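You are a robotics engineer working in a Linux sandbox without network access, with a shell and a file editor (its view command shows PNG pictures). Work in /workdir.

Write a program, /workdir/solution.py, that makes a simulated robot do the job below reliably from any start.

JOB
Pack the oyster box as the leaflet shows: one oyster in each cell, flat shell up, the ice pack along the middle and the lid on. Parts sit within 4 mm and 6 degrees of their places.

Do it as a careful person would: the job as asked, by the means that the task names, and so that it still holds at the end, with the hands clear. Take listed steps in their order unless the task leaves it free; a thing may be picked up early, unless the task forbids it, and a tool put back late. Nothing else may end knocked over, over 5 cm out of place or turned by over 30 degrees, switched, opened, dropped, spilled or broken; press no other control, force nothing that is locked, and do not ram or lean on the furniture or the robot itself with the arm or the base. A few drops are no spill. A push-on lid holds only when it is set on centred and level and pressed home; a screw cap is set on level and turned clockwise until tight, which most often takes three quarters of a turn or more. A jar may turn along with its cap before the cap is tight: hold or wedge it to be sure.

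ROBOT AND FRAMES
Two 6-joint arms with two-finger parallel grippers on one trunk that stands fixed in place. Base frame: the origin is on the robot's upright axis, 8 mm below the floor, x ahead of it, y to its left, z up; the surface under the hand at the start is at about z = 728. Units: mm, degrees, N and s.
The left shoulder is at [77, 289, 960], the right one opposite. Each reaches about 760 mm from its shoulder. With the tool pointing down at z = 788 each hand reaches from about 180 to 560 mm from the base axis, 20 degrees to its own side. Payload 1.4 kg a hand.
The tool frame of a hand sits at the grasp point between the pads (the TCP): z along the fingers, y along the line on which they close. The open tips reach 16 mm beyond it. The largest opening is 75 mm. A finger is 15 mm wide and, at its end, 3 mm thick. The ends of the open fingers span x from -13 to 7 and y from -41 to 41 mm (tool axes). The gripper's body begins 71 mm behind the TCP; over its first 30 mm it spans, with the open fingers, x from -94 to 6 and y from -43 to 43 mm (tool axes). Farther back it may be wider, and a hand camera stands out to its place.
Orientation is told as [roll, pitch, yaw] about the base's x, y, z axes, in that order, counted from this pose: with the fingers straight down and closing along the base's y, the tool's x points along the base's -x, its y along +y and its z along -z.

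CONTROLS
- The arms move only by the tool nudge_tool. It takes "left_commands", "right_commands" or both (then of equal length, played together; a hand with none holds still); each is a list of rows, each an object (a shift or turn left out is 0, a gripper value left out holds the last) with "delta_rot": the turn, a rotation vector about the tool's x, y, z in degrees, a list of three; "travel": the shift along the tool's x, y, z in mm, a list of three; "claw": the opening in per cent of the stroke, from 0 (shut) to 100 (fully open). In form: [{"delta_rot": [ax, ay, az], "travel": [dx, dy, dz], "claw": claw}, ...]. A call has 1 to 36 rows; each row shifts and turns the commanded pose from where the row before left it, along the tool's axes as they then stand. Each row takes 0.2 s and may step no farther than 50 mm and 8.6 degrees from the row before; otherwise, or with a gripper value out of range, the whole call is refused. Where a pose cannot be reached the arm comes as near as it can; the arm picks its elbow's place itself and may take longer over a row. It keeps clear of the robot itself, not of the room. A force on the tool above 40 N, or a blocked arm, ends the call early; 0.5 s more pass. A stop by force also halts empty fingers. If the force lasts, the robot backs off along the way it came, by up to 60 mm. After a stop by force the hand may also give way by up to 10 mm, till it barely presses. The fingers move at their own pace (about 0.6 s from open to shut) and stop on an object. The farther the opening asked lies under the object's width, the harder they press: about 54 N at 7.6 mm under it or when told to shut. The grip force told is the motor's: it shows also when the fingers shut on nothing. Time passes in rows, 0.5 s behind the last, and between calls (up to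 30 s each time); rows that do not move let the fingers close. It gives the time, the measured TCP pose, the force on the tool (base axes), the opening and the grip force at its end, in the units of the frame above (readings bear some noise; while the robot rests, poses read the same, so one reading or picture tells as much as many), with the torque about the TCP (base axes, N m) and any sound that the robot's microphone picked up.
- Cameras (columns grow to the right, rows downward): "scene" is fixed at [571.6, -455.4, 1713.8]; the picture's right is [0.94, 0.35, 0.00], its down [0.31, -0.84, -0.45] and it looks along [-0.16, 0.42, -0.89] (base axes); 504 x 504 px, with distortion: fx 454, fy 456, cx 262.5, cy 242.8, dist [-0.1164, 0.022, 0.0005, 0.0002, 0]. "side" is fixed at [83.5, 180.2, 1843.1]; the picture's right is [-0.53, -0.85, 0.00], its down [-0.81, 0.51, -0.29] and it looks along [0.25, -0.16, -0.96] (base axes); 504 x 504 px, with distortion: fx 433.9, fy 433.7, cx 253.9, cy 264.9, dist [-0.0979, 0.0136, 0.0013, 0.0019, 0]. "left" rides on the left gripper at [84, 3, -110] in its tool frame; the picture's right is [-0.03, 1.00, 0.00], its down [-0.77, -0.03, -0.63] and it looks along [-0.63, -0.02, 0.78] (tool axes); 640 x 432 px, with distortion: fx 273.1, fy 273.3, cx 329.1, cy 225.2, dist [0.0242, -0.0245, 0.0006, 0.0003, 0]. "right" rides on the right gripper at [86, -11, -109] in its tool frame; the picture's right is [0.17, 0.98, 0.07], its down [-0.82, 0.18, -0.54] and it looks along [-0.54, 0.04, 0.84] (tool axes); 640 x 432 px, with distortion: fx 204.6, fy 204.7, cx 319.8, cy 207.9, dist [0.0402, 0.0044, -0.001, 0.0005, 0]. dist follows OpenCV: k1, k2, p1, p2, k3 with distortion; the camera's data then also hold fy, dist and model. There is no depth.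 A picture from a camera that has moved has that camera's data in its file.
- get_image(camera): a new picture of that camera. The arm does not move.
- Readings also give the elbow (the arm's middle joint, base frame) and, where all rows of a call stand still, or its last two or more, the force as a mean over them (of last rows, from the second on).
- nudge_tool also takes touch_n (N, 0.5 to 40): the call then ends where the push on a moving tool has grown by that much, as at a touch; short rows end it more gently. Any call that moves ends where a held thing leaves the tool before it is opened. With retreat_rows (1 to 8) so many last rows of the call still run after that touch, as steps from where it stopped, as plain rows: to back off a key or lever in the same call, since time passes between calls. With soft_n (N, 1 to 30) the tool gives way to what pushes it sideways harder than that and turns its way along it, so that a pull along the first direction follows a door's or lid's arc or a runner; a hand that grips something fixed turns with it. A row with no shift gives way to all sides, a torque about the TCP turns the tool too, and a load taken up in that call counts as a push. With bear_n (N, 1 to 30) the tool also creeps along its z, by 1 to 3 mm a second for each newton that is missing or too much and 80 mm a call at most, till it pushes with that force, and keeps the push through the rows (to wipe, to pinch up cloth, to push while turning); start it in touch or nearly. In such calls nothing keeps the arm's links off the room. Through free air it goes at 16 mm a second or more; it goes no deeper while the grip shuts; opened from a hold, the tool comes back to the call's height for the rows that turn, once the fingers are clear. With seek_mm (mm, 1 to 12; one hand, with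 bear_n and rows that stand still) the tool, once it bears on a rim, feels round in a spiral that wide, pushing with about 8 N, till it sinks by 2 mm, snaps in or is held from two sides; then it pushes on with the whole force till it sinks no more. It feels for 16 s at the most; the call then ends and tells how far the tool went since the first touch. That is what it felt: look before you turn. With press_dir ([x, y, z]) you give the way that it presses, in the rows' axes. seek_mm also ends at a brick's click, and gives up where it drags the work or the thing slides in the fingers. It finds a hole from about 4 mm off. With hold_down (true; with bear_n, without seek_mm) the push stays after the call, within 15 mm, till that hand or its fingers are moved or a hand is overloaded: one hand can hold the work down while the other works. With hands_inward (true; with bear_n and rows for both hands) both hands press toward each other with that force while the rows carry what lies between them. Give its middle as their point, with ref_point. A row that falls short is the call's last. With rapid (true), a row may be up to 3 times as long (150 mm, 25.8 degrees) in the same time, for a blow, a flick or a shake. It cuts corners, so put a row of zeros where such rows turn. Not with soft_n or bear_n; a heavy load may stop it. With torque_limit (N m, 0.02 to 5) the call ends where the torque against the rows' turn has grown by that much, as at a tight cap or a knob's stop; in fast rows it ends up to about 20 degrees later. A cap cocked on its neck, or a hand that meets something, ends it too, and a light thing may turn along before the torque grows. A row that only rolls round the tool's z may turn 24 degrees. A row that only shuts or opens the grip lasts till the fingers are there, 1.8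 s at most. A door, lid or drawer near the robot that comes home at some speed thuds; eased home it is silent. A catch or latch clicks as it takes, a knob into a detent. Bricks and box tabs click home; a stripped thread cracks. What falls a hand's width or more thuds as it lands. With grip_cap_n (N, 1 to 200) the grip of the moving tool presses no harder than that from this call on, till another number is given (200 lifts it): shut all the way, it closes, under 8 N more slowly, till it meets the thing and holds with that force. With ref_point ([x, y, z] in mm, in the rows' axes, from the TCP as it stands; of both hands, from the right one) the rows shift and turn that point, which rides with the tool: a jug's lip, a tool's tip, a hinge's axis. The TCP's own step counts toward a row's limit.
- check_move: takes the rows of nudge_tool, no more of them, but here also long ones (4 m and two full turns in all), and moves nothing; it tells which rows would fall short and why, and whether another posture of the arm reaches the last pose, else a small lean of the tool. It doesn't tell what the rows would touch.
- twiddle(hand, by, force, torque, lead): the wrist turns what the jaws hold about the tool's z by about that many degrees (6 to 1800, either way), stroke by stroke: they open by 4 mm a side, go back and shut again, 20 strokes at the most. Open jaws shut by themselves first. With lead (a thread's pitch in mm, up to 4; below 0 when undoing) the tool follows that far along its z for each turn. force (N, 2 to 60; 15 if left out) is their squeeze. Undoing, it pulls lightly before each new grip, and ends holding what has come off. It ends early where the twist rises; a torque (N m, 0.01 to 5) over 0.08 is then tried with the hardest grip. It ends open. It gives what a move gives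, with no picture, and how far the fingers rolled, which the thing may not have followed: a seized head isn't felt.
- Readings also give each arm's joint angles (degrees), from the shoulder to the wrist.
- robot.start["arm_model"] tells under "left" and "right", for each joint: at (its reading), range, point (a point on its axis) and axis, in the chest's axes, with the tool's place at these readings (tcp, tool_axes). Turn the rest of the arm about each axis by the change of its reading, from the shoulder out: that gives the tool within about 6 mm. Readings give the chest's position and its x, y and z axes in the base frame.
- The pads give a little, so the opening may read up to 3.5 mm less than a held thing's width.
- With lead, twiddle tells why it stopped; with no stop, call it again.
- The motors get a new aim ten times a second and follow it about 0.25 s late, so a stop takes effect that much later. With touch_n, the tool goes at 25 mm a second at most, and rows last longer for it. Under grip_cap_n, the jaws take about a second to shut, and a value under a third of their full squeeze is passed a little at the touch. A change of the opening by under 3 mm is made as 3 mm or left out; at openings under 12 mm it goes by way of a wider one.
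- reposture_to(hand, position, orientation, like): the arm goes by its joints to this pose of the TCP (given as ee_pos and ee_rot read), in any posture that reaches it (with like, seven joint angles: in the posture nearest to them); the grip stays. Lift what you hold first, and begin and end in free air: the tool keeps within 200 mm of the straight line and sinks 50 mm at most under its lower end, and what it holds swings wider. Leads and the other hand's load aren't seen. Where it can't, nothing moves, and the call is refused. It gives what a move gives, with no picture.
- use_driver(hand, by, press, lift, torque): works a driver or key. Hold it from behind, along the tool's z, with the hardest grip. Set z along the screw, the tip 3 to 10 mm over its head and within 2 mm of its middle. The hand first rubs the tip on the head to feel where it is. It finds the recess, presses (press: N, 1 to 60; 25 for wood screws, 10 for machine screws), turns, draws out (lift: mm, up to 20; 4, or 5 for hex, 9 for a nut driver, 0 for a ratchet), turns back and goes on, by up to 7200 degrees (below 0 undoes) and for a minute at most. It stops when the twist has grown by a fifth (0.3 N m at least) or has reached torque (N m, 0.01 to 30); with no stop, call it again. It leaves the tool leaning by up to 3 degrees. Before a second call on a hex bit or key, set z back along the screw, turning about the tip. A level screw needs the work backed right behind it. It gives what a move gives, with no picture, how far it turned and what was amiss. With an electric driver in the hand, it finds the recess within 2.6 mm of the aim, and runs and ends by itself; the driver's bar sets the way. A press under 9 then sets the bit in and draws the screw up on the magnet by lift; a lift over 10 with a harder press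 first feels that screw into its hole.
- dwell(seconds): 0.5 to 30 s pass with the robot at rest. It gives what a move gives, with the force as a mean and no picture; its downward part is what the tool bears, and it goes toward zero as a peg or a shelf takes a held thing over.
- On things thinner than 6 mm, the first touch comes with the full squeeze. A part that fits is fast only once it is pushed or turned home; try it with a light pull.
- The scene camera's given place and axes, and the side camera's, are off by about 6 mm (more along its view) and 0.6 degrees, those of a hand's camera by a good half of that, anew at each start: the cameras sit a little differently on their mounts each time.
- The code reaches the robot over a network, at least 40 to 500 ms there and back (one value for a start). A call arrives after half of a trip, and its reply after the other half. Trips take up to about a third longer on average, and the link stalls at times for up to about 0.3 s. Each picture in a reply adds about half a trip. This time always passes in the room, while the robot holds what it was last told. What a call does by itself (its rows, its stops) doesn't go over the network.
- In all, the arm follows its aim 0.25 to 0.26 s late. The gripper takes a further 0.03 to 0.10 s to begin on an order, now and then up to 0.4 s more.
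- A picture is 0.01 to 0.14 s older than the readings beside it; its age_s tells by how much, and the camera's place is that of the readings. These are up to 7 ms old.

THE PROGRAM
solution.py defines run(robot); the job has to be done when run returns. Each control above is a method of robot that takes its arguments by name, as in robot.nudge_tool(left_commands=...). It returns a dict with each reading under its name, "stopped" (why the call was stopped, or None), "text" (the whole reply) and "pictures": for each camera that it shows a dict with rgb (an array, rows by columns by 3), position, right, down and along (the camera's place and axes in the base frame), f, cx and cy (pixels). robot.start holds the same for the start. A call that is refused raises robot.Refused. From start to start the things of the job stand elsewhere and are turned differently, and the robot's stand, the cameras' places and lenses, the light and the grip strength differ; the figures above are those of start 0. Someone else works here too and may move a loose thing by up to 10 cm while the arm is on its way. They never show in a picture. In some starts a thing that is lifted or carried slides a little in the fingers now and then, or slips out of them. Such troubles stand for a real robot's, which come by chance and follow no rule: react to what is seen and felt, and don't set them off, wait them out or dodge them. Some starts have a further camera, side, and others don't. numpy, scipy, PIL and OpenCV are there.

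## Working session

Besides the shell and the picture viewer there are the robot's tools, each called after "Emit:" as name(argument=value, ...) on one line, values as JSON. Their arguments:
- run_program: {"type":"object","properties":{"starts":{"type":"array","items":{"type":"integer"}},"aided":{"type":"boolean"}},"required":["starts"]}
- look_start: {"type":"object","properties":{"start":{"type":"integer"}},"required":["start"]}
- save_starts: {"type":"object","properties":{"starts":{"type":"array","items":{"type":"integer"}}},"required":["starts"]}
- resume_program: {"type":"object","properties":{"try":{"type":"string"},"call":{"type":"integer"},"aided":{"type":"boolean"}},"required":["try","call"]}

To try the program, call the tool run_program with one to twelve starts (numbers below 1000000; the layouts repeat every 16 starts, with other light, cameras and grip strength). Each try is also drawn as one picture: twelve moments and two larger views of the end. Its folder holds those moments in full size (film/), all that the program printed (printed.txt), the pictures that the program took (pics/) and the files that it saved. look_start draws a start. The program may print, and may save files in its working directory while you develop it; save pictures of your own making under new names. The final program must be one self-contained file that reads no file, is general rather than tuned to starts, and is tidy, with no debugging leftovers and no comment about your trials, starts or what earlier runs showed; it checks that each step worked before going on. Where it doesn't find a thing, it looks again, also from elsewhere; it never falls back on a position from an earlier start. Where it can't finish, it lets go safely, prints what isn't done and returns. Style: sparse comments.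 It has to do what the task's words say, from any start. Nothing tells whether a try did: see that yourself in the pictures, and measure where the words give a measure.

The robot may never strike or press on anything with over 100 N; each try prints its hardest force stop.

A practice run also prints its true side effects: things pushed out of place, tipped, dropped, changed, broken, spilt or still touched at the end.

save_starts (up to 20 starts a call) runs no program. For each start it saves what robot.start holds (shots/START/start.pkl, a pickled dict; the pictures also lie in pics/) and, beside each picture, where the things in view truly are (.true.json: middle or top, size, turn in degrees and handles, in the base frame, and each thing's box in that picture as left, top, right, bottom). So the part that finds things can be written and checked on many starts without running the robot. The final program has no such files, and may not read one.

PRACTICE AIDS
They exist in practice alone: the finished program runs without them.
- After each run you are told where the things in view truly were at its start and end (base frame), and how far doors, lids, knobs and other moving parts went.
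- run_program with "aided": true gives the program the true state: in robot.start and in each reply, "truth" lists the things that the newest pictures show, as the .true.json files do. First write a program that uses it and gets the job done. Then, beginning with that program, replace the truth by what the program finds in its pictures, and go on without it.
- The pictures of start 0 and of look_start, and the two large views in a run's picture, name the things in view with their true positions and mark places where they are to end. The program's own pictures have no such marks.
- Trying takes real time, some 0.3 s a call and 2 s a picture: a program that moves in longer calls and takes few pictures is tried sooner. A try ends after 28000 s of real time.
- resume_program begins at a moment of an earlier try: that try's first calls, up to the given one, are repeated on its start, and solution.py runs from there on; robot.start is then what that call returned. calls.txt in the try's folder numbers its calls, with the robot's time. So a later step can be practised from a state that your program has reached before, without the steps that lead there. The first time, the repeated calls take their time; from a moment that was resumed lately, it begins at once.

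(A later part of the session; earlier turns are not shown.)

```bash
cd /workdir && cat src/06_search.py src/07_arm.py
```

```text
# ---------------------------------------------------------------- finding things

WORK_AREA = (0, -520), (950, 800)


def covers(corners, points, margin=0.0):
    """Whether the points lie, seen from above, this far within the hull of the corners."""
    sides = ConvexHull(corners[:, :2]).equations
    return np.max(points[..., :2] @ sides[:, :2].T + sides[:, 2], -1) < -margin


def outlines(corners, poses):
    """Points round the hull of the corners as seen from above, for each of these poses."""
    ring = corners[ConvexHull(corners[:, :2]).vertices]
    points = np.vstack([np.linspace(a, b, int(np.linalg.norm(b - a) / 18) + 1, endpoint=False)
                        for a, b in zip(ring, np.roll(ring, 1, 0))])
    return points @ np.swapaxes(poses[..., :3, :3], -1, -2) + poses[..., None, :3, 3]


class Area:
    """A grid over a piece of the table."""

    def __init__(self, low, high, step=3.0):
        self.low, self.step = np.array(low[:2], float), step
        self.grid = np.dstack(np.meshgrid(*[np.arange(a, b, step) for a, b in zip(low[:2], high)], indexing="ij"))

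    def colours(self, views, kind, height, screens=(), beyond=0.0):
        """How well each point at this height looks like the kind from all sides; NaN where it is not seen."""
        points = np.c_[self.grid.reshape(-1, 2), np.full(self.grid.size // 2, height)]
        total, count = np.zeros((2, len(points)))
        for view in views:
            pixels = view.project(points)
            seen = view.contains(pixels)
            seen[seen] = ~hidden(view.eye, points[seen] + beyond * (points[seen] - view.eye), screens)
            total[seen] += (0.1 + 0.9 * likeness(kind, sample(view.rgb, pixels[seen]))) ** -0.5
            count += seen
        return np.where(count > 0, (count / np.maximum(total, 1)) ** 2, np.nan).reshape(self.grid.shape[:2])

    def likely_poses(self, part, views, scene, count):
        """Poses, as high and as tilted as the part's own, at which its footprint suits the colours best."""
        start = shift(*-part.middle[:2]) @ part.pose
        corners = apply(start, part.shape.corners)
        radii = np.linalg.norm(corners[:, :2], axis=1)
        height = corners[np.argmax(radii + 0.01 * corners[:, 2]), 2] - 2
        colours = self.colours(views, part.kind, height, scene, 0.5 if "divider" in part.kind else 0)
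        colours = np.nan_to_num(colours - 0.5).astype(np.float32)
        half = int((radii.max() + 16) / self.step)
        cells = (np.indices((2 * half + 1,) * 2).transpose(1, 2, 0) - half) * self.step
        best, best_yaw = np.full(colours.shape, -1.0), np.zeros(colours.shape)
        for yaw in np.arange(0, 360 if part.kind == "oyster" else 180, 1.5 * self.step / radii.max() / DEG):
            sides = ConvexHull(apply(turn_z(yaw), corners)[:, :2]).equations
            distance = np.max(cells @ sides[:, :2].T + sides[:, 2], -1)
            inside, around = (distance < 0) & (distance > -20), (distance > 3) & (distance < 13)
            score = cv2.filter2D(colours, -1, inside / inside.sum() - 0.7 * around / around.sum(), borderType=0)
            best, best_yaw = np.maximum(score, best), np.where(score > best, yaw, best_yaw)
        poses = []
        for _ in range(count):
            cell = np.unravel_index(best.argmax(), best.shape)
            poses.append(shift(*self.grid[cell]) @ turn_z(best_yaw[cell]) @ start)
            away = (self.grid - self.grid[cell]) @ turn_z(best_yaw[cell])[:2, :2]
            best[np.all(np.abs(away) < np.maximum(0.3 * np.ptp(corners[:, :2], axis=0), 12), -1)] = -1
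        return poses


def best_fit(part, poses, views, scene, spread, tries=24):
    """Tries the part at each pose; gives the twin that fits best, and its fit."""
    best = part, Fit(0.0, 0.0)
    for pose in poses:
        twin = part.at(pose)
        fit = align(twin, views, scene, spread, tries)
        if merit(fit) > merit(best[1]) and all(twin.clearance(other) > -4 for other in scene):
            best = twin, fit
    return best


def merit(fit):
    return fit.share * fit.length / (fit.length + 20)


def convincing(fit):
    return fit.share > 0.72 and fit.length > 25


def level(along, across, yaw, height=0.01, tilt=0.01):
    """The doubt about the pose of a thing that stands about level."""
    return along, across, height, tilt, tilt, yaw


class Table:
    """What is known of the things."""

    def __init__(self):
        self.height, self.scale, self.parts = 720.0, 1.0, []

    def resize(self, height, scale):
        for part in self.parts:
            part.pose = raised(part.pose, height - self.height)
            part.resize(scale)
        self.height, self.scale = height, scale

    def new(self, kind, height=0.0):
        return Part(kind, self.scale, shift(z=self.height + height))

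    def every(self, kind):
        return [part for part in self.parts if kind in part.kind]

    def the(self, kind):
        return self.every(kind)[0]

    def without(self, *parts):
        return [part for part in self.parts if part not in parts]

    def riders(self, holder):
        """The things that stand in the box or in the block."""
        top = {"box": RIM - 4, "block": BLOCK_PLATE + 4}.get(holder.kind, 0) * self.scale
        return [part for part in self.without(holder)
                if 3 < part.pose[2, 3] - self.height < top and covers(holder.corners, part.middle)]

    def add(self, part, fit):
        if merit(fit) < 0.55:
            raise Trouble(f"the {part.kind} was not found")
        self.parts.append(part)

    def find_lid(self, views):
        """The lid also tells the table's height and the size of the things."""
        found = []
        for self.scale in np.arange(0.91, 1.08, 0.02):
            lid = self.new("lid")
            poses = Area(*WORK_AREA, 5).likely_poses(lid, views, [], 2)
            found.append((best_fit(lid, poses, views, [], level(6, 6, 2, 8, 0.5)), self.scale))
        (lid, fit), self.scale = max(found, key=lambda entry: merit(entry[0][1]))
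        lid.pose = shift(*lid.pose[:3, 3]) @ turn_z(yaw_of(lid.pose))
        self.height = lid.pose[2, 3]
        self.add(lid, fit)

    def find(self, kind, views):
        part = self.new(kind)
        poses = Area(*WORK_AREA).likely_poses(part, views, self.parts, 3)
        self.add(*best_fit(part, poses, views, self.parts, level(5, 5, 2), 40))

    def find_leaflet(self, views):
        part = self.new("leaflet")
        poses = Area((450, -300), (1000, 700), 10).likely_poses(part, views, self.parts, 3)
        facing = [pose @ turn_z(180 * (pose[0, 1] < 0)) for pose in poses]
        self.add(*best_fit(part, facing, views, self.parts, level(15, 15, 4), 40))

    def find_dividers(self, views):
        group, rows = self.new("dividers", BLOCK_PLATE * self.scale), []
        for pose, yaw in itertools.product(Area(*WORK_AREA, 5).likely_poses(group, views, self.parts, 2), (0, 180)):
            row = [Part(kind, self.scale, pose @ turn_z(yaw) @ shift(y=slot * BLOCK_PITCH * self.scale))
                   for kind, slot in (("long divider", -1), ("short divider", 0), ("short divider", 1))]
            total = 0
            for k, part in enumerate(row):
                beside_block = [part.pose @ shift(0, -12, -BLOCK_PLATE * self.scale)] * (k == 0)
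                row[k], fit = best_fit(part, [part.pose] + beside_block, views, self.parts + row[:k] + row[k + 1:],
                                       level(10, 6, 3), 60)
                total += merit(fit)
            rows.append((total, row))
        row = max(rows, key=lambda entry: entry[0])[1]
        return row + [Part("block", self.scale, raised(row[1].pose, -BLOCK_PLATE * self.scale))]

    def find_oysters(self, views):
        part = self.new("oyster", ICE_LEVEL)
        found = [best_fit(part, [pose @ turn_z(yaw) for yaw in (-15, 15, 165, 195)], views, self.parts, level(4, 4, 10))
                 for pose in Area(*WORK_AREA, 4).likely_poses(part, views, self.parts, 12)]
        for part, fit in sorted(found, key=lambda entry: -merit(entry[1])):
            if len(self.every("oyster")) < len(CELLS) and all(part.clearance(other) > -4 for other in self.parts):
                self.add(part, fit)
        if len(self.every("oyster")) < len(CELLS):
            raise Trouble("not all oysters were found")

    def find_pan(self, views, points):
        """The pan is the patch of ice around these points."""
        area = Area(points.min(0) - 150, points.max(0)[:2] + 150)
        ice = area.colours(views, "ice", self.height + ICE_LEVEL, self.without(*self.every("pan"))) > 0.45
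        for part in self.parts:
            if part.kind in ("oyster", "ice pack") and abs(part.pose[2, 3] - self.height - ICE_LEVEL) < 4:
                ice |= covers(part.corners, area.grid)
        labels = cv2.connectedComponents(cv2.morphologyEx(ice.astype(np.uint8), cv2.MORPH_OPEN, np.ones((5, 5))))[1]
        counts = np.bincount(labels[covers(points, area.grid)], minlength=2)[1:]
        (x, y), (length, width), yaw = cv2.minAreaRect(area.grid[labels == 1 + counts.argmax()].astype(np.float32))
        if not 170 < min(length, width) <= max(length, width) < 340:
            raise Trouble("the ice pan was not found")
        pan = Part("pan", 1.0, shift(x, y, self.height) @ turn_z(yaw))
        pan.shape = Shape(pan_pieces(length / 2 + 7, width / 2 + 7), 8)
        self.parts = self.without(*self.every("pan")) + [pan]


# ---------------------------------------------------------------- moving an arm

FRICTION = np.array([0.5, 0.15, 0.9, 0.75, 0.72, 0.62])
LEAST_TURN = np.array([0.35, 0.22, 0.55, 0, 0, 0])


class Arm:
    """One arm: its readings, the aim that its motors were last given, and its calibration."""

    def __init__(self, robot, side):
        self.robot, self.side = robot, side
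        self.errors, self.friction, self.gains = ERROR_MEAN.astype(float), FRICTION, np.eye(3)
        self.home = np.array([35.0 if side == "left" else -35.0, 10, 90, 70, 0, 0])
        self.q = self.reply = self.load = self.held = None
        self.read(robot.start)
        self.aim = self.q
        self.lens = View(robot.start["pictures"][side])
        self.stated_mount = self.mount = inverse(forward(side, self.q)) @ self.lens.pose
        self.camera_shape = camera_shape(self.mount[:3, 3])

    def read(self, reply):
        self.reply = reply
        roll, pitch, yaw = self.reading("ee_rot")
        q = backward(self.side, shift(*self.reading("ee_pos")) @ turn_z(yaw) @ turn_y(pitch) @ turn_x(roll) @ DOWN)
        sign = 1 if self.side == "left" else -1
        joints = (np.delete(self.reading("joint angles"), 2) - [0, 0, 0, 0, 90, 0]) * [-sign, 1, 1, 1, sign, sign]
        self.q = q if np.all(np.abs(q - joints) < 1) else joints

    def reading(self, name):
        return self.reply[f"{self.side}_{name}"]

    @property
    def gap(self):
        return self.reading("finger_gap")

    @property
    def lag(self):
        return self.aim - self.q

    @property
    def angles(self):
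        """What the motors would read here if they pulled against nothing but gravity."""
        return self.q - self.errors[1] * MOTOR_GAIN * self.lag

    @property
    def pose(self):
        return self.pose_at(self.angles)

    def pose_at(self, q):
        return true_links(self.side, self.errors, q)[-1]

    def solve(self, poses):
        """The angles at which the hand truly has these poses."""
        stated = inverse(shoulder_error(self.side, self.errors)) @ poses @ inverse(from_twist(self.errors[3]))
        q = backward(self.side, stated) - self.errors[0]
        return q + self.errors[1] * gravity_torque(q)

    def above(self, pose, height):
        """The pose raised, and leaning outward as far as the arm needs to reach it."""
        place = shift(*raised(pose, height)[:3, 3])
        axis = unit(np.cross((place - SHOULDER[self.side])[:3, 3], UP))
        for lean in range(12):
            leaned = place @ from_twist([0, 0, 0, *lean * axis]) @ inverse(place) @ raised(pose, height)
            if joint_room(self.solve(leaned)) > 2:
                return leaned
        return raised(pose, height)

    def solids(self, q=None, gap=None):
        """Upper arm, forearm, wrist, hand, camera and what the hand holds."""
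        links = true_links(self.side, self.errors, self.angles if q is None else q)
        hand = hand_shape(int(np.clip(round(self.gap if gap is None else gap), 0, STROKE)))
        shapes = UPPER_ARM_SHAPE, FOREARM_SHAPE, WRIST_SHAPE, hand, self.camera_shape
        load = [self.load.at(links[-1] @ self.held)] if self.load else []
        return [Solid(shape, pose) for shape, pose in zip(shapes, links + links[-1:])] + load

    def resync(self):
        """Makes the aim known again by setting it to where the arm stands."""
        self.aim = self.q
        self.read(self.robot.reposture_to(hand=self.side, position=list(self.reading("ee_pos")),
                                          orientation=list(self.reading("ee_rot"))))

    def fine_steps(self, a, b):
        distance, angle = difference(forward(self.side, a), forward(self.side, b))
        return [b] if distance < 48 and angle < 8.4 else self.fine_steps(a, (a + b) / 2) + self.fine_steps((a + b) / 2, b)

    def send(self, path, gap=None, **options):
        path = [q for a, b in zip([self.aim, *path], path) for q in self.fine_steps(a, b)]
        for first in range(0, len(path), 36):
            piece = path[first:first + 36]
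            poses = [forward(self.side, q) for q in [self.aim] + piece]
            twists = [to_twist(inverse(a) @ b).tolist() for a, b in zip(poses, poses[1:])]
            rows = [{"travel": twist[:3], "delta_rot": twist[3:]} for twist in twists]
            if gap is not None:
                rows[0]["claw"] = float(np.clip(100 * gap / STROKE, 0, 100))
            self.read(self.robot.nudge_tool(**{f"{self.side}_commands": rows}, **options))
            self.aim = piece[-1]
            if self.reply["stopped"] or "short" in self.reply["text"]:
                reason = self.reply["stopped"] or "it fell short"
                self.resync()
                raise Trouble(f"the {self.side} arm was stopped: {reason}")

    def lead(self, q, way):
        """How far the aim has to run ahead of joints that turn this way (-1 to 1) against their friction."""
        load = np.abs(gravity_torque(q)) * (0, 1, 0, 0, 0, 0)
        return way * (self.friction + 0.14 * load) - 0.03 * load

    def follow(self, path, gap=None, touching=False):
        """Takes the joints through these angles. In free air, the miss tells their friction and the aim's drift."""
        path = np.array([self.angles, *path])
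        if np.min(joint_room(path[1:])) < min(0, joint_room(path[0])):
            raise Trouble(f"the {self.side} arm does not reach there")
        way, rows = np.zeros(6), []
        for before, q in zip(path, path[1:]):
            way = np.where(np.abs(q - before) > 0.08 / len(path), np.sign(q - before), way)
            rows += [before + self.lead(q, way)] * (not rows) + [q + self.lead(q, way)]
        rows += rows[-1:] * 2 + [path[-1] + self.lead(path[-1], 0)]
        self.send(np.clip(rows, JOINT_LOW - 2, JOINT_HIGH + 2), gap)
        if not touching:
            miss = np.clip(path[-1] - self.angles, -0.6, 0.6) * np.abs(way)
            self.friction = np.clip(self.friction + 0.08 * way * miss, FRICTION - 0.5, FRICTION + 0.5)
            self.aim = self.aim - 0.25 * miss

    def travel(self, waypoints, step=40.0, gap=None):
        """Moves through these joint angles, easing in and out."""
        path, here = [], self.angles
        for goal in waypoints:
            count = 2
            while True:
                share = np.arange(count + 1) / count
                leg = [here + (goal - here) * s for s in share - 0.12 * np.sin(2 * np.pi * share)]
                poses = [forward(self.side, q) for q in leg]
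                if np.all(np.max([difference(a, b) for a, b in zip(poses, poses[1:])], 0) < (step, 8.2)):
                    break
                count += 1 + count // 8
            path, here = path + leg[1:], goal
        self.follow(path, gap)

    def levers(self, q):
        """How the hand shifts and turns, in the base's axes, per degree of each joint."""
        pose = self.pose_at(q)
        twists = np.array([to_twist(inverse(pose) @ self.pose_at(q + step)) * 100 for step in 0.01 * np.eye(6)])
        return block_diag(pose[:3, :3], pose[:3, :3]) @ twists.T

    def steer(self, pose, step=8.0, gap=None, touching=False):
        """Moves the hand in a straight line. The wrist stands in for turns too small for the heavy joints."""
        start, path = self.angles, self.solve(np.array(between(self.pose, pose, step, 3)))
        if np.isnan(path).any():
            raise Trouble(f"the {self.side} arm does not reach there")
        stay = np.abs(path - start).max(0) < LEAST_TURN
        levers = np.diag([1, 1, 0.4, 0.7, 0.7, 3]) @ self.levers(path[-1])
        instead = np.linalg.lstsq(levers[:, 3:], levers @ ((path[-1] - start) * stay), rcond=None)[0]
        path[:, 3:] += np.linspace(0, instead, len(path) + 1)[1:]
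        self.follow(np.where(stay, start, path), gap, touching)

    def settle(self, pose, tolerance=1.0, rounds=3, touching=False):
        """Repeats a move until the hand is there; sideways misses count most."""
        for _ in range(rounds):
            miss = (self.pose - pose)[:3, 3] * (1, 1, 0.5)
            yaw = yaw_of(self.pose @ inverse(pose))
            if np.linalg.norm([*miss, 1.5 * yaw]) < tolerance and difference(self.pose, pose)[1] < 1.5:
                break
            self.steer(pose, 6, touching=touching)

    def straining(self, q, force):
        """The aim at which the hand, if it is held at these angles, pushes with this force."""
        stretch = force @ self.levers(q)[:3] / (1000 * DEG) * (1 / MOTOR_GAIN + self.errors[1])
        return np.clip(q + stretch + self.lead(q, np.clip(stretch, -1, 1)), JOINT_LOW - 2, JOINT_HIGH + 2)

    def press(self, force):
        q = self.angles
        self.send([self.straining(q, share * force) for share in (0.15, 0.3, 0.5, 0.7, 0.9, 1, 1, 1)])
        q = self.angles
        self.send([self.straining(q, share * force) for share in (0.6, 0.3, 0, 0)])

    def set_gap(self, gap):
        self.send([self.aim], gap)

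    def open_to(self, gap):
        """Opens the fingers, but eases them again if they wedge themselves between two walls."""
        self.set_gap(gap)
        if self.gap < min(gap, STROKE) - 0.9:
            self.set_gap(min(gap - 3, self.gap - 1))

    def picture(self):
        view = View(self.robot.get_image(camera=self.side)["pictures"][self.side])
        q = backward(self.side, view.pose @ inverse(self.stated_mount))
        if np.all(np.abs(q - self.q) < 3):
            self.q = q
        view.arm, view.q, view.lag, view.pose = self, self.q, self.lag, self.pose @ self.mount
        view.rgb = cv2.transform(view.rgb, self.gains)
        return view
```

```bash
cd /workdir && cat src/08_plan.py
```

```text
# ---------------------------------------------------------------- planning

# Where the pads may take a thing, how high, its width there, the way that they close, and how far the hand may lean.
Grip = namedtuple("Grip", "places height width yaw pitch roll")
GRIPS = {
    "long divider": Grip([(x, 0) for x in (0, -14, 14, -66, 66)], 28, 4, 0, 30, 8),
    "short divider": Grip([(x, 0) for x in (-22, 22, -55, 55)], 28, 4, 0, 30, 8),
    "oyster": Grip([(-8, 0)], 21, 51.5, 0, 40, 12),
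    "ice pack": Grip([(x, 0) for x in (0, -22, 22, -45, 45, -73, 73)], 11.5, 54, 0, 45, 12),
    "lid": Grip([(x, 0) for x in (0, -15, 15)], 22.5, 15.4, 0, 30, 12),
    "block": Grip([(x, y) for x in (-75, 75) for y in (-47, 47)], 18, 16, 90, 40, 0),
}
PAD = (-2, 0, 7.5)
Leg = namedtuple("Leg", "part arm taking holding goal")
TRUNK = Solid(TRUNK_SHAPE, np.eye(4))


@lru_cache(None)
def grasps(kind, scale):
    """The hand's poses in the thing's frame as it takes it and as it then holds it, and what each costs."""
    grip, taking, holding, costs = GRIPS[kind], [], [], []
    for (x, y), yaw, pitch, roll in itertools.product(grip.places, (0, 180), range(-grip.pitch, grip.pitch + 1, 5),
                                                      range(-grip.roll, grip.roll + 1, 4)):
        higher = 0.05 * abs(pitch) + {"ice pack": 0.22, "oyster": -0.15}.get(kind, 0) * abs(roll)
        place = shift(x * scale, y * scale, grip.height * scale + higher)
        hand = turn_z(grip.yaw + yaw) @ turn_y(pitch) @ DOWN @ inverse(shift(*PAD))
        taking.append(place @ turn_x(roll) @ hand)
        holding.append(taking[-1] if kind == "oyster" else place @ hand)
        costs.append((pitch / 20) ** 2 + (roll / 6) ** 2 + (x / 40) ** 2)
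    return np.array(taking), np.array(holding), np.array(costs)


def room(arm, q, scene, gap=None, enough=15.0):
    """The least distance between the arm, with its load, and anything else."""
    least = enough
    for k, (solid, margin) in enumerate(zip(arm.solids(q, gap), (10, 10, 10, 0, 3, 0))):
        for other in scene + [TRUNK] * (k > 1):
            least = min(least, solid.clearance(other, enough + margin) - margin)
    return least


def misfit(pose, goals):
    """How far a pose is from the nearest goal, as a share of what the job allows."""
    return min(np.max(np.divide(difference(pose, goal), (4, 6))) for goal in goals)


def information(view, part, scene):
    """What a view would tell of a part's pose, in units of 2 mm and one degree."""
    edges = Edges(view, part, scene)
    jacobian = edges.jacobian(part.pose) * (2, 2, 2, 1, 1, 1)
    return 0.05 * jacobian.T * edges.length @ jacobian


class Planner:
    def __init__(self, arms, table):
        self.arms, self.table, self.random = arms, table, np.random.default_rng(0)

    def other(self, arm):
        return self.arms[arm is self.arms[0]]

    def things(self, *ignored):
        return self.table.without(*ignored) + [Solid(TOP_SHAPE, shift(z=self.table.height))]

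    def obstacles(self, arm):
        return self.things(*[each.load for each in self.arms]) + self.other(arm).solids()

    def in_box(self, poses):
        return covers(self.table.the("box").corners, poses[..., :3, 3])

    def rise(self, poses):
        """How far a thing has to be lifted from there to be free."""
        over_rim = self.table.height + RIM * self.table.scale + 14 - poses[..., 2, 3]
        return np.maximum(30, self.in_box(poses) * over_rim)

    def route(self, arm, goal, gap=None):
        """Waypoints on a free way to these joint angles."""
        scene, start = self.obstacles(arm), arm.angles
        margin = min(room(arm, start, scene), room(arm, goal, scene, gap)) - 3

        def free(a, b):
            path = np.linspace(a, b, int(np.max(np.abs(b - a) / (2.5, 2.5, 3, 5, 5, 10))) + 2)
            return all(room(arm, q, scene, gap) > margin for q in path[1:])

        def lifted(q, angle):
            return [np.clip(q + (0, -angle, 0, angle, 0, 0), JOINT_LOW, JOINT_HIGH)] * (angle > 0)

        drawn_in = np.r_[(start[0] + goal[0]) / 2, 0, 100, 75, (start[4:] + goal[4:]) / 2]
        for middle in ([], [drawn_in], [arm.home]):
            for first, last in sorted(itertools.product((0, 6, 14, 26), repeat=2), key=sum):
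                waypoints = lifted(start, first) + middle + lifted(goal, last) + [goal]
                if all(free(a, b) for a, b in zip([start] + waypoints, waypoints)):
                    return waypoints
        raise Trouble(f"there is no free way for the {arm.side} arm")

    def viewpoint(self, arms, parts, known=(), keep_clear=()):
        """The arm and the joint angles whose picture would add most to the known views of these parts."""
        choices = []
        for arm in arms:
            scene = self.obstacles(arm) + list(keep_clear)
            screens = self.table.parts + self.other(arm).solids()[:5] + [TRUNK]
            before = [np.eye(6) + sum(information(view, part, screens) for view in known) for part in parts]
            candidates = (q for q in self.postures_facing(arm, parts[0].middle) if room(arm, q, scene, enough=30) > 28)
            for q in itertools.islice(candidates, 50):
                view = copy(arm.lens)
                view.pose = arm.pose_at(q) @ arm.mount
                gain = sum(np.linalg.slogdet(old + information(view, part, screens))[1] - np.linalg.slogdet(old)[1]
                           for old, part in zip(before, parts))
                choices.append((gain / len(parts) - np.abs(q - arm.q).max() / 200, arm, q))
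        if not choices:
            raise Trouble(f"no hand can look at the {parts[0].kind}")
        return max(choices, key=lambda choice: choice[0])[1:]

    def postures_facing(self, arm, point, count=3000):
        """Joint angles at which the camera faces the point, the nearest first."""
        poses = np.tile(np.eye(4), (count, 1, 1))
        angles = self.random.uniform(-1, 1, (count, 3)) * (180, 35, 35)
        poses[:, :3, :3] = Rotation.from_euler("zyx", angles, degrees=True).as_matrix() @ DOWN[:3, :3]
        rays = unit(self.random.uniform((-0.45, -0.4, 1), (0.45, -0.05, 1), (count, 3)))
        sights = apply(arm.mount, rays * np.linspace(190, 550, count)[:, None])
        poses[:, :3, 3] = point - np.einsum("nij,nj->ni", poses[:, :3, :3], sights)
        q = arm.solve(poses)
        return q[(joint_room(q) > 2) & (poses[:, 2, 3] > self.table.height + 100)]

    def opening(self, arm, part, pose):
        """The finger gap that leaves as much room to the part as to its neighbours."""
        width, q, scene = GRIPS[part.kind].width * self.table.scale, arm.solve(pose), self.things(part)[:-1]
        if joint_room(q) < 0:
            raise Trouble(f"the {arm.side} arm does not reach there")
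        gaps = np.minimum(width + np.arange(4, 25, 2), STROKE)
        return max(gaps, key=lambda gap: min((gap - width) / 2, round(room(arm, q, scene, gap)) + 2))

    def surely_table(self):
        return np.vstack([part.corners for part in self.table.parts])

    def relay_spots(self, part):
        """Poses on the ice or on the table at which a thing may be put down to be taken anew."""
        grid = Area((200, -300), (640, 300), 20).grid.reshape(-1, 2)
        spots = np.array([shift(x, y, self.table.height) for x, y in grid[covers(self.surely_table(), grid, 30)]])
        spots = (spots[:, None] @ [turn_z(yaw) for yaw in range(0, 360, 20)]).reshape(-1, 4, 4)
        for other in self.table.without(part):
            near = np.flatnonzero(covers(other.corners, spots[:, :3, 3], -part.shape.radius - 10))
            points = outlines(part.shape.corners, spots[near])
            on_ice = covers(other.corners, points, 10).all(1) & (other.kind == "pan")
            spots[near[on_ice], 2, 3] += ICE_LEVEL
            spots = np.delete(spots, near[covers(other.corners, points, -10).any(1) & ~on_ice], 0)
        return spots[self.random.permutation(len(spots))[:1200]]

    def reach_costs(self, poses, hands):
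        """For each pose of a thing, each arm and each grasp: how near the joints come to their limits."""
        low = poses[:, None] @ hands
        high = raised(low, 35)
        spare = np.stack([np.minimum(joint_room(arm.solve(low)), joint_room(arm.solve(high))) for arm in self.arms], 1)
        return np.where(spare > 3, 12 / np.maximum(spare, 3), np.inf)

    def assignment(self, parts, slots):
        """The least cost of giving each part a slot, and the pairs, the easiest first. A slot is a list of poses."""
        taking, holding, costs = grasps(parts[0].kind, self.table.scale)
        starts = self.reach_costs(np.array([part.pose for part in parts]), taking) + costs
        goals = self.table.the("box").pose @ slots
        ends = np.array([self.reach_costs(poses, holding).min(0) for poses in goals])
        totals = np.minimum((starts[:, None] + ends).min((2, 3)), 8 + np.minimum((ends + costs).min((1, 2)), 50))
        totals += 0.1 * np.minimum(starts.min((1, 2)), 50)[:, None]
        totals -= 100 * np.array([[misfit(part.pose, poses) < 5 for poses in goals] for part in parts])
        pairs = sorted(zip(*linear_sum_assignment(totals)), key=lambda pair: totals[pair])
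        return sum(totals[pair] for pair in pairs), [(parts[i], slots[j]) for i, j in pairs]

    def carry(self, part, goals):
        """The next carry that brings the part toward one of the goals, if there is one."""
        taking, holding, costs = grasps(part.kind, self.table.scale)
        if part.kind == "ice pack":
            costs = np.where(np.abs(holding[:, 0, 3]) < 36, costs, np.inf)
        start, end = Stations(self, part, [part.pose], taking, costs), Stations(self, part, goals, holding)
        total, leg = self.choose([start, end])
        if total > 10 and part.kind in ("oyster", "ice pack") and len(spots := self.relay_spots(part)):
            on_table = spots[:, 2, 3, None, None] < self.table.height + 1
            relay = Stations(self, part, spots, holding, 8 + 3 * on_table), Stations(self, part, spots, taking, costs)
            total, leg = min((total, leg), self.choose([start, *relay, end]), key=lambda choice: choice[0])
        return leg

    def choose(self, plan):
        """The least cost of going by these stations, and the first leg of that way."""
        while all(stations.costs.size for stations in plan):
            total, picks = cheapest(plan)
            if total == np.inf:
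                break
            if all([stations.checked(index) for stations, index in picks]):
                stations, (place, arm, grasp) = picks[1]
                taking, holding, _ = grasps(stations.part.kind, self.table.scale)
                return total, Leg(stations.part, self.arms[arm], taking[grasp], holding[grasp], stations.poses[place])
        return np.inf, None

    def ease(self, part, poses):
        """The cost of the best grasp of the part at each pose, whatever is in the way."""
        taking, _, costs = grasps(part.kind, self.table.scale)
        easy = np.flatnonzero(costs < 3.5)
        easy = self.random.choice(easy, min(len(easy), 80), replace=False)
        return Stations(self, part, poses, taking[easy], costs[easy]).costs.min((1, 2))

    def slides(self, part, reach, *ignored):
        """Straight ways on which the part can slide over the table: four poses on each, and what each costs."""
        steps = np.arange(-reach, reach + 1, 12)
        moves = np.array(list(itertools.product(steps, steps, range(-24, 25, 8))))
        moves = moves[covers(self.surely_table(), part.pose[:3, 3] + moves, 12)]
        moves = moves[np.linalg.norm(moves[:, :2], axis=1) < 1.2 * reach]
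        ways = np.array([[shift(share * x, share * y) @ part.pose @ turn_z(share * yaw)
                          for share in (0.25, 0.5, 0.75, 1)] for x, y, yaw in moves])
        free = np.ones(len(ways), bool)
        for other in self.table.without(part, *self.table.riders(part), *ignored):
            if part.clearance(other, 2 * reach) < 1.5 * reach:
                for k, margin in ((3, 9), (2, 6), (1, 3), (0, 0)):
                    free[free] = ~covers(other.corners, outlines(self.bulk(part), ways[free, k]), -margin).any(1)
        return ways[free], np.linalg.norm(moves[free] / (40, 40, 15), axis=1)

    def bulk(self, part):
        return apply(inverse(part.pose), np.vstack([each.corners for each in (part, *self.table.riders(part))]))

    def slide(self, part, goals, extra, *ignored):
        taking, holding, costs = grasps(part.kind, self.table.scale)
        return self.choose([Stations(self, part, [part.pose], taking, costs, ignored),
                            Stations(self, part, goals, holding, extra[:, None, None], ignored)])[1]

    def slides_into_reach(self, part):
        """The slides that bring a part nearer: of its block if it stands in one, and of the lid if that is in the way."""
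        lid, block = self.table.the("lid"), self.table.the("block")
        if part.kind in ("lid", "ice pack"):
            ways, costs = self.slides(part, 156)
            return [self.slide(part, ways[:, -1], costs + 3 * self.ease(part, ways[:, -1]))]
        if part not in self.table.riders(block):
            return [None]
        ways, costs = self.slides(block, 180, lid)
        for rider in self.table.riders(block)[::-1]:
            costs = costs + 1.5 * self.ease(rider, ways[:, -1] @ inverse(block.pose) @ rider.pose)
            ways, costs = ways[costs < np.inf], costs[costs < np.inf]
        lid_ways, lid_costs = self.slides(lid, 108)
        lid_goals = np.vstack([[lid.pose], lid_ways[:, -1]])
        lid_costs = np.r_[0, 2 + lid_costs + self.ease(lid, lid_goals[1:]) / 2]
        best = np.inf, [None]
        for k in np.argsort(costs)[:150]:
            swept = np.vstack([apply(pose, self.bulk(block)) for pose in ways[k, 1:]])
            extra = np.where(covers(swept, outlines(lid.shape.corners, lid_goals), -9).any(1), np.inf, lid_costs)
            if costs[k] + extra.min() < best[0]:
                legs = [self.slide(lid, lid_goals[[extra.argmin()]], np.zeros(1))] if extra.argmin() else []
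                legs.append(self.slide(block, ways[[k], -1], np.zeros(1), lid))
                best = (costs[k] + extra.min(), legs) if all(legs) else best
        return best[1]


class Stations:
    """Poses of a part, with the cost of each arm's grasps there. Collisions are checked only when it matters."""

    def __init__(self, planner, part, poses, hands, extra=0.0, ignored=()):
        self.arms, self.scene = planner.arms, planner.things(part, *ignored)
        self.part, self.poses, self.hands, self.done = part, np.reshape(poses, (-1, 4, 4)), hands, set()
        batches = np.array_split(self.poses, len(poses) // 100 + 1)
        self.costs = extra + np.vstack([planner.reach_costs(batch, hands) for batch in batches])

    def checked(self, index):
        """Whether this cost was final already; if not, it is now."""
        if index in self.done:
            return True
        self.done.add(index)
        arm, gap = self.arms[index[1]], GRIPS[self.part.kind].width * self.part.scale + 6
        space = room(arm, arm.solve(self.poses[index[0]] @ self.hands[index[2]]), self.scene, gap, 6)
        self.costs[index] += 8 / (space + 3) if space > -2.2 else np.inf
        return False


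def cheapest(plan):
    """The least cost of a plan of one or two carries, and the entry that it uses at each of its stations."""
    def least(costs):
        return np.unravel_index(costs.argmin(), costs.shape)

    first = plan[0].costs + plan[1].costs
    if len(plan) == 2:
        index = least(first)
        return first[index], list(zip(plan, [(0, *index[1:]), index]))
    second = plan[2].costs + plan[3].costs.min(0)
    totals = first.min((1, 2)) + second.min((1, 2))
    spot = totals.argmin()
    down, up = least(first[spot]), least(second[spot])
    goal = plan[3].costs[:, up[0], up[1]].argmin()
    return totals[spot], list(zip(plan, [(0, *down), (spot, *down), (spot, *up), (goal, *up)]))
```

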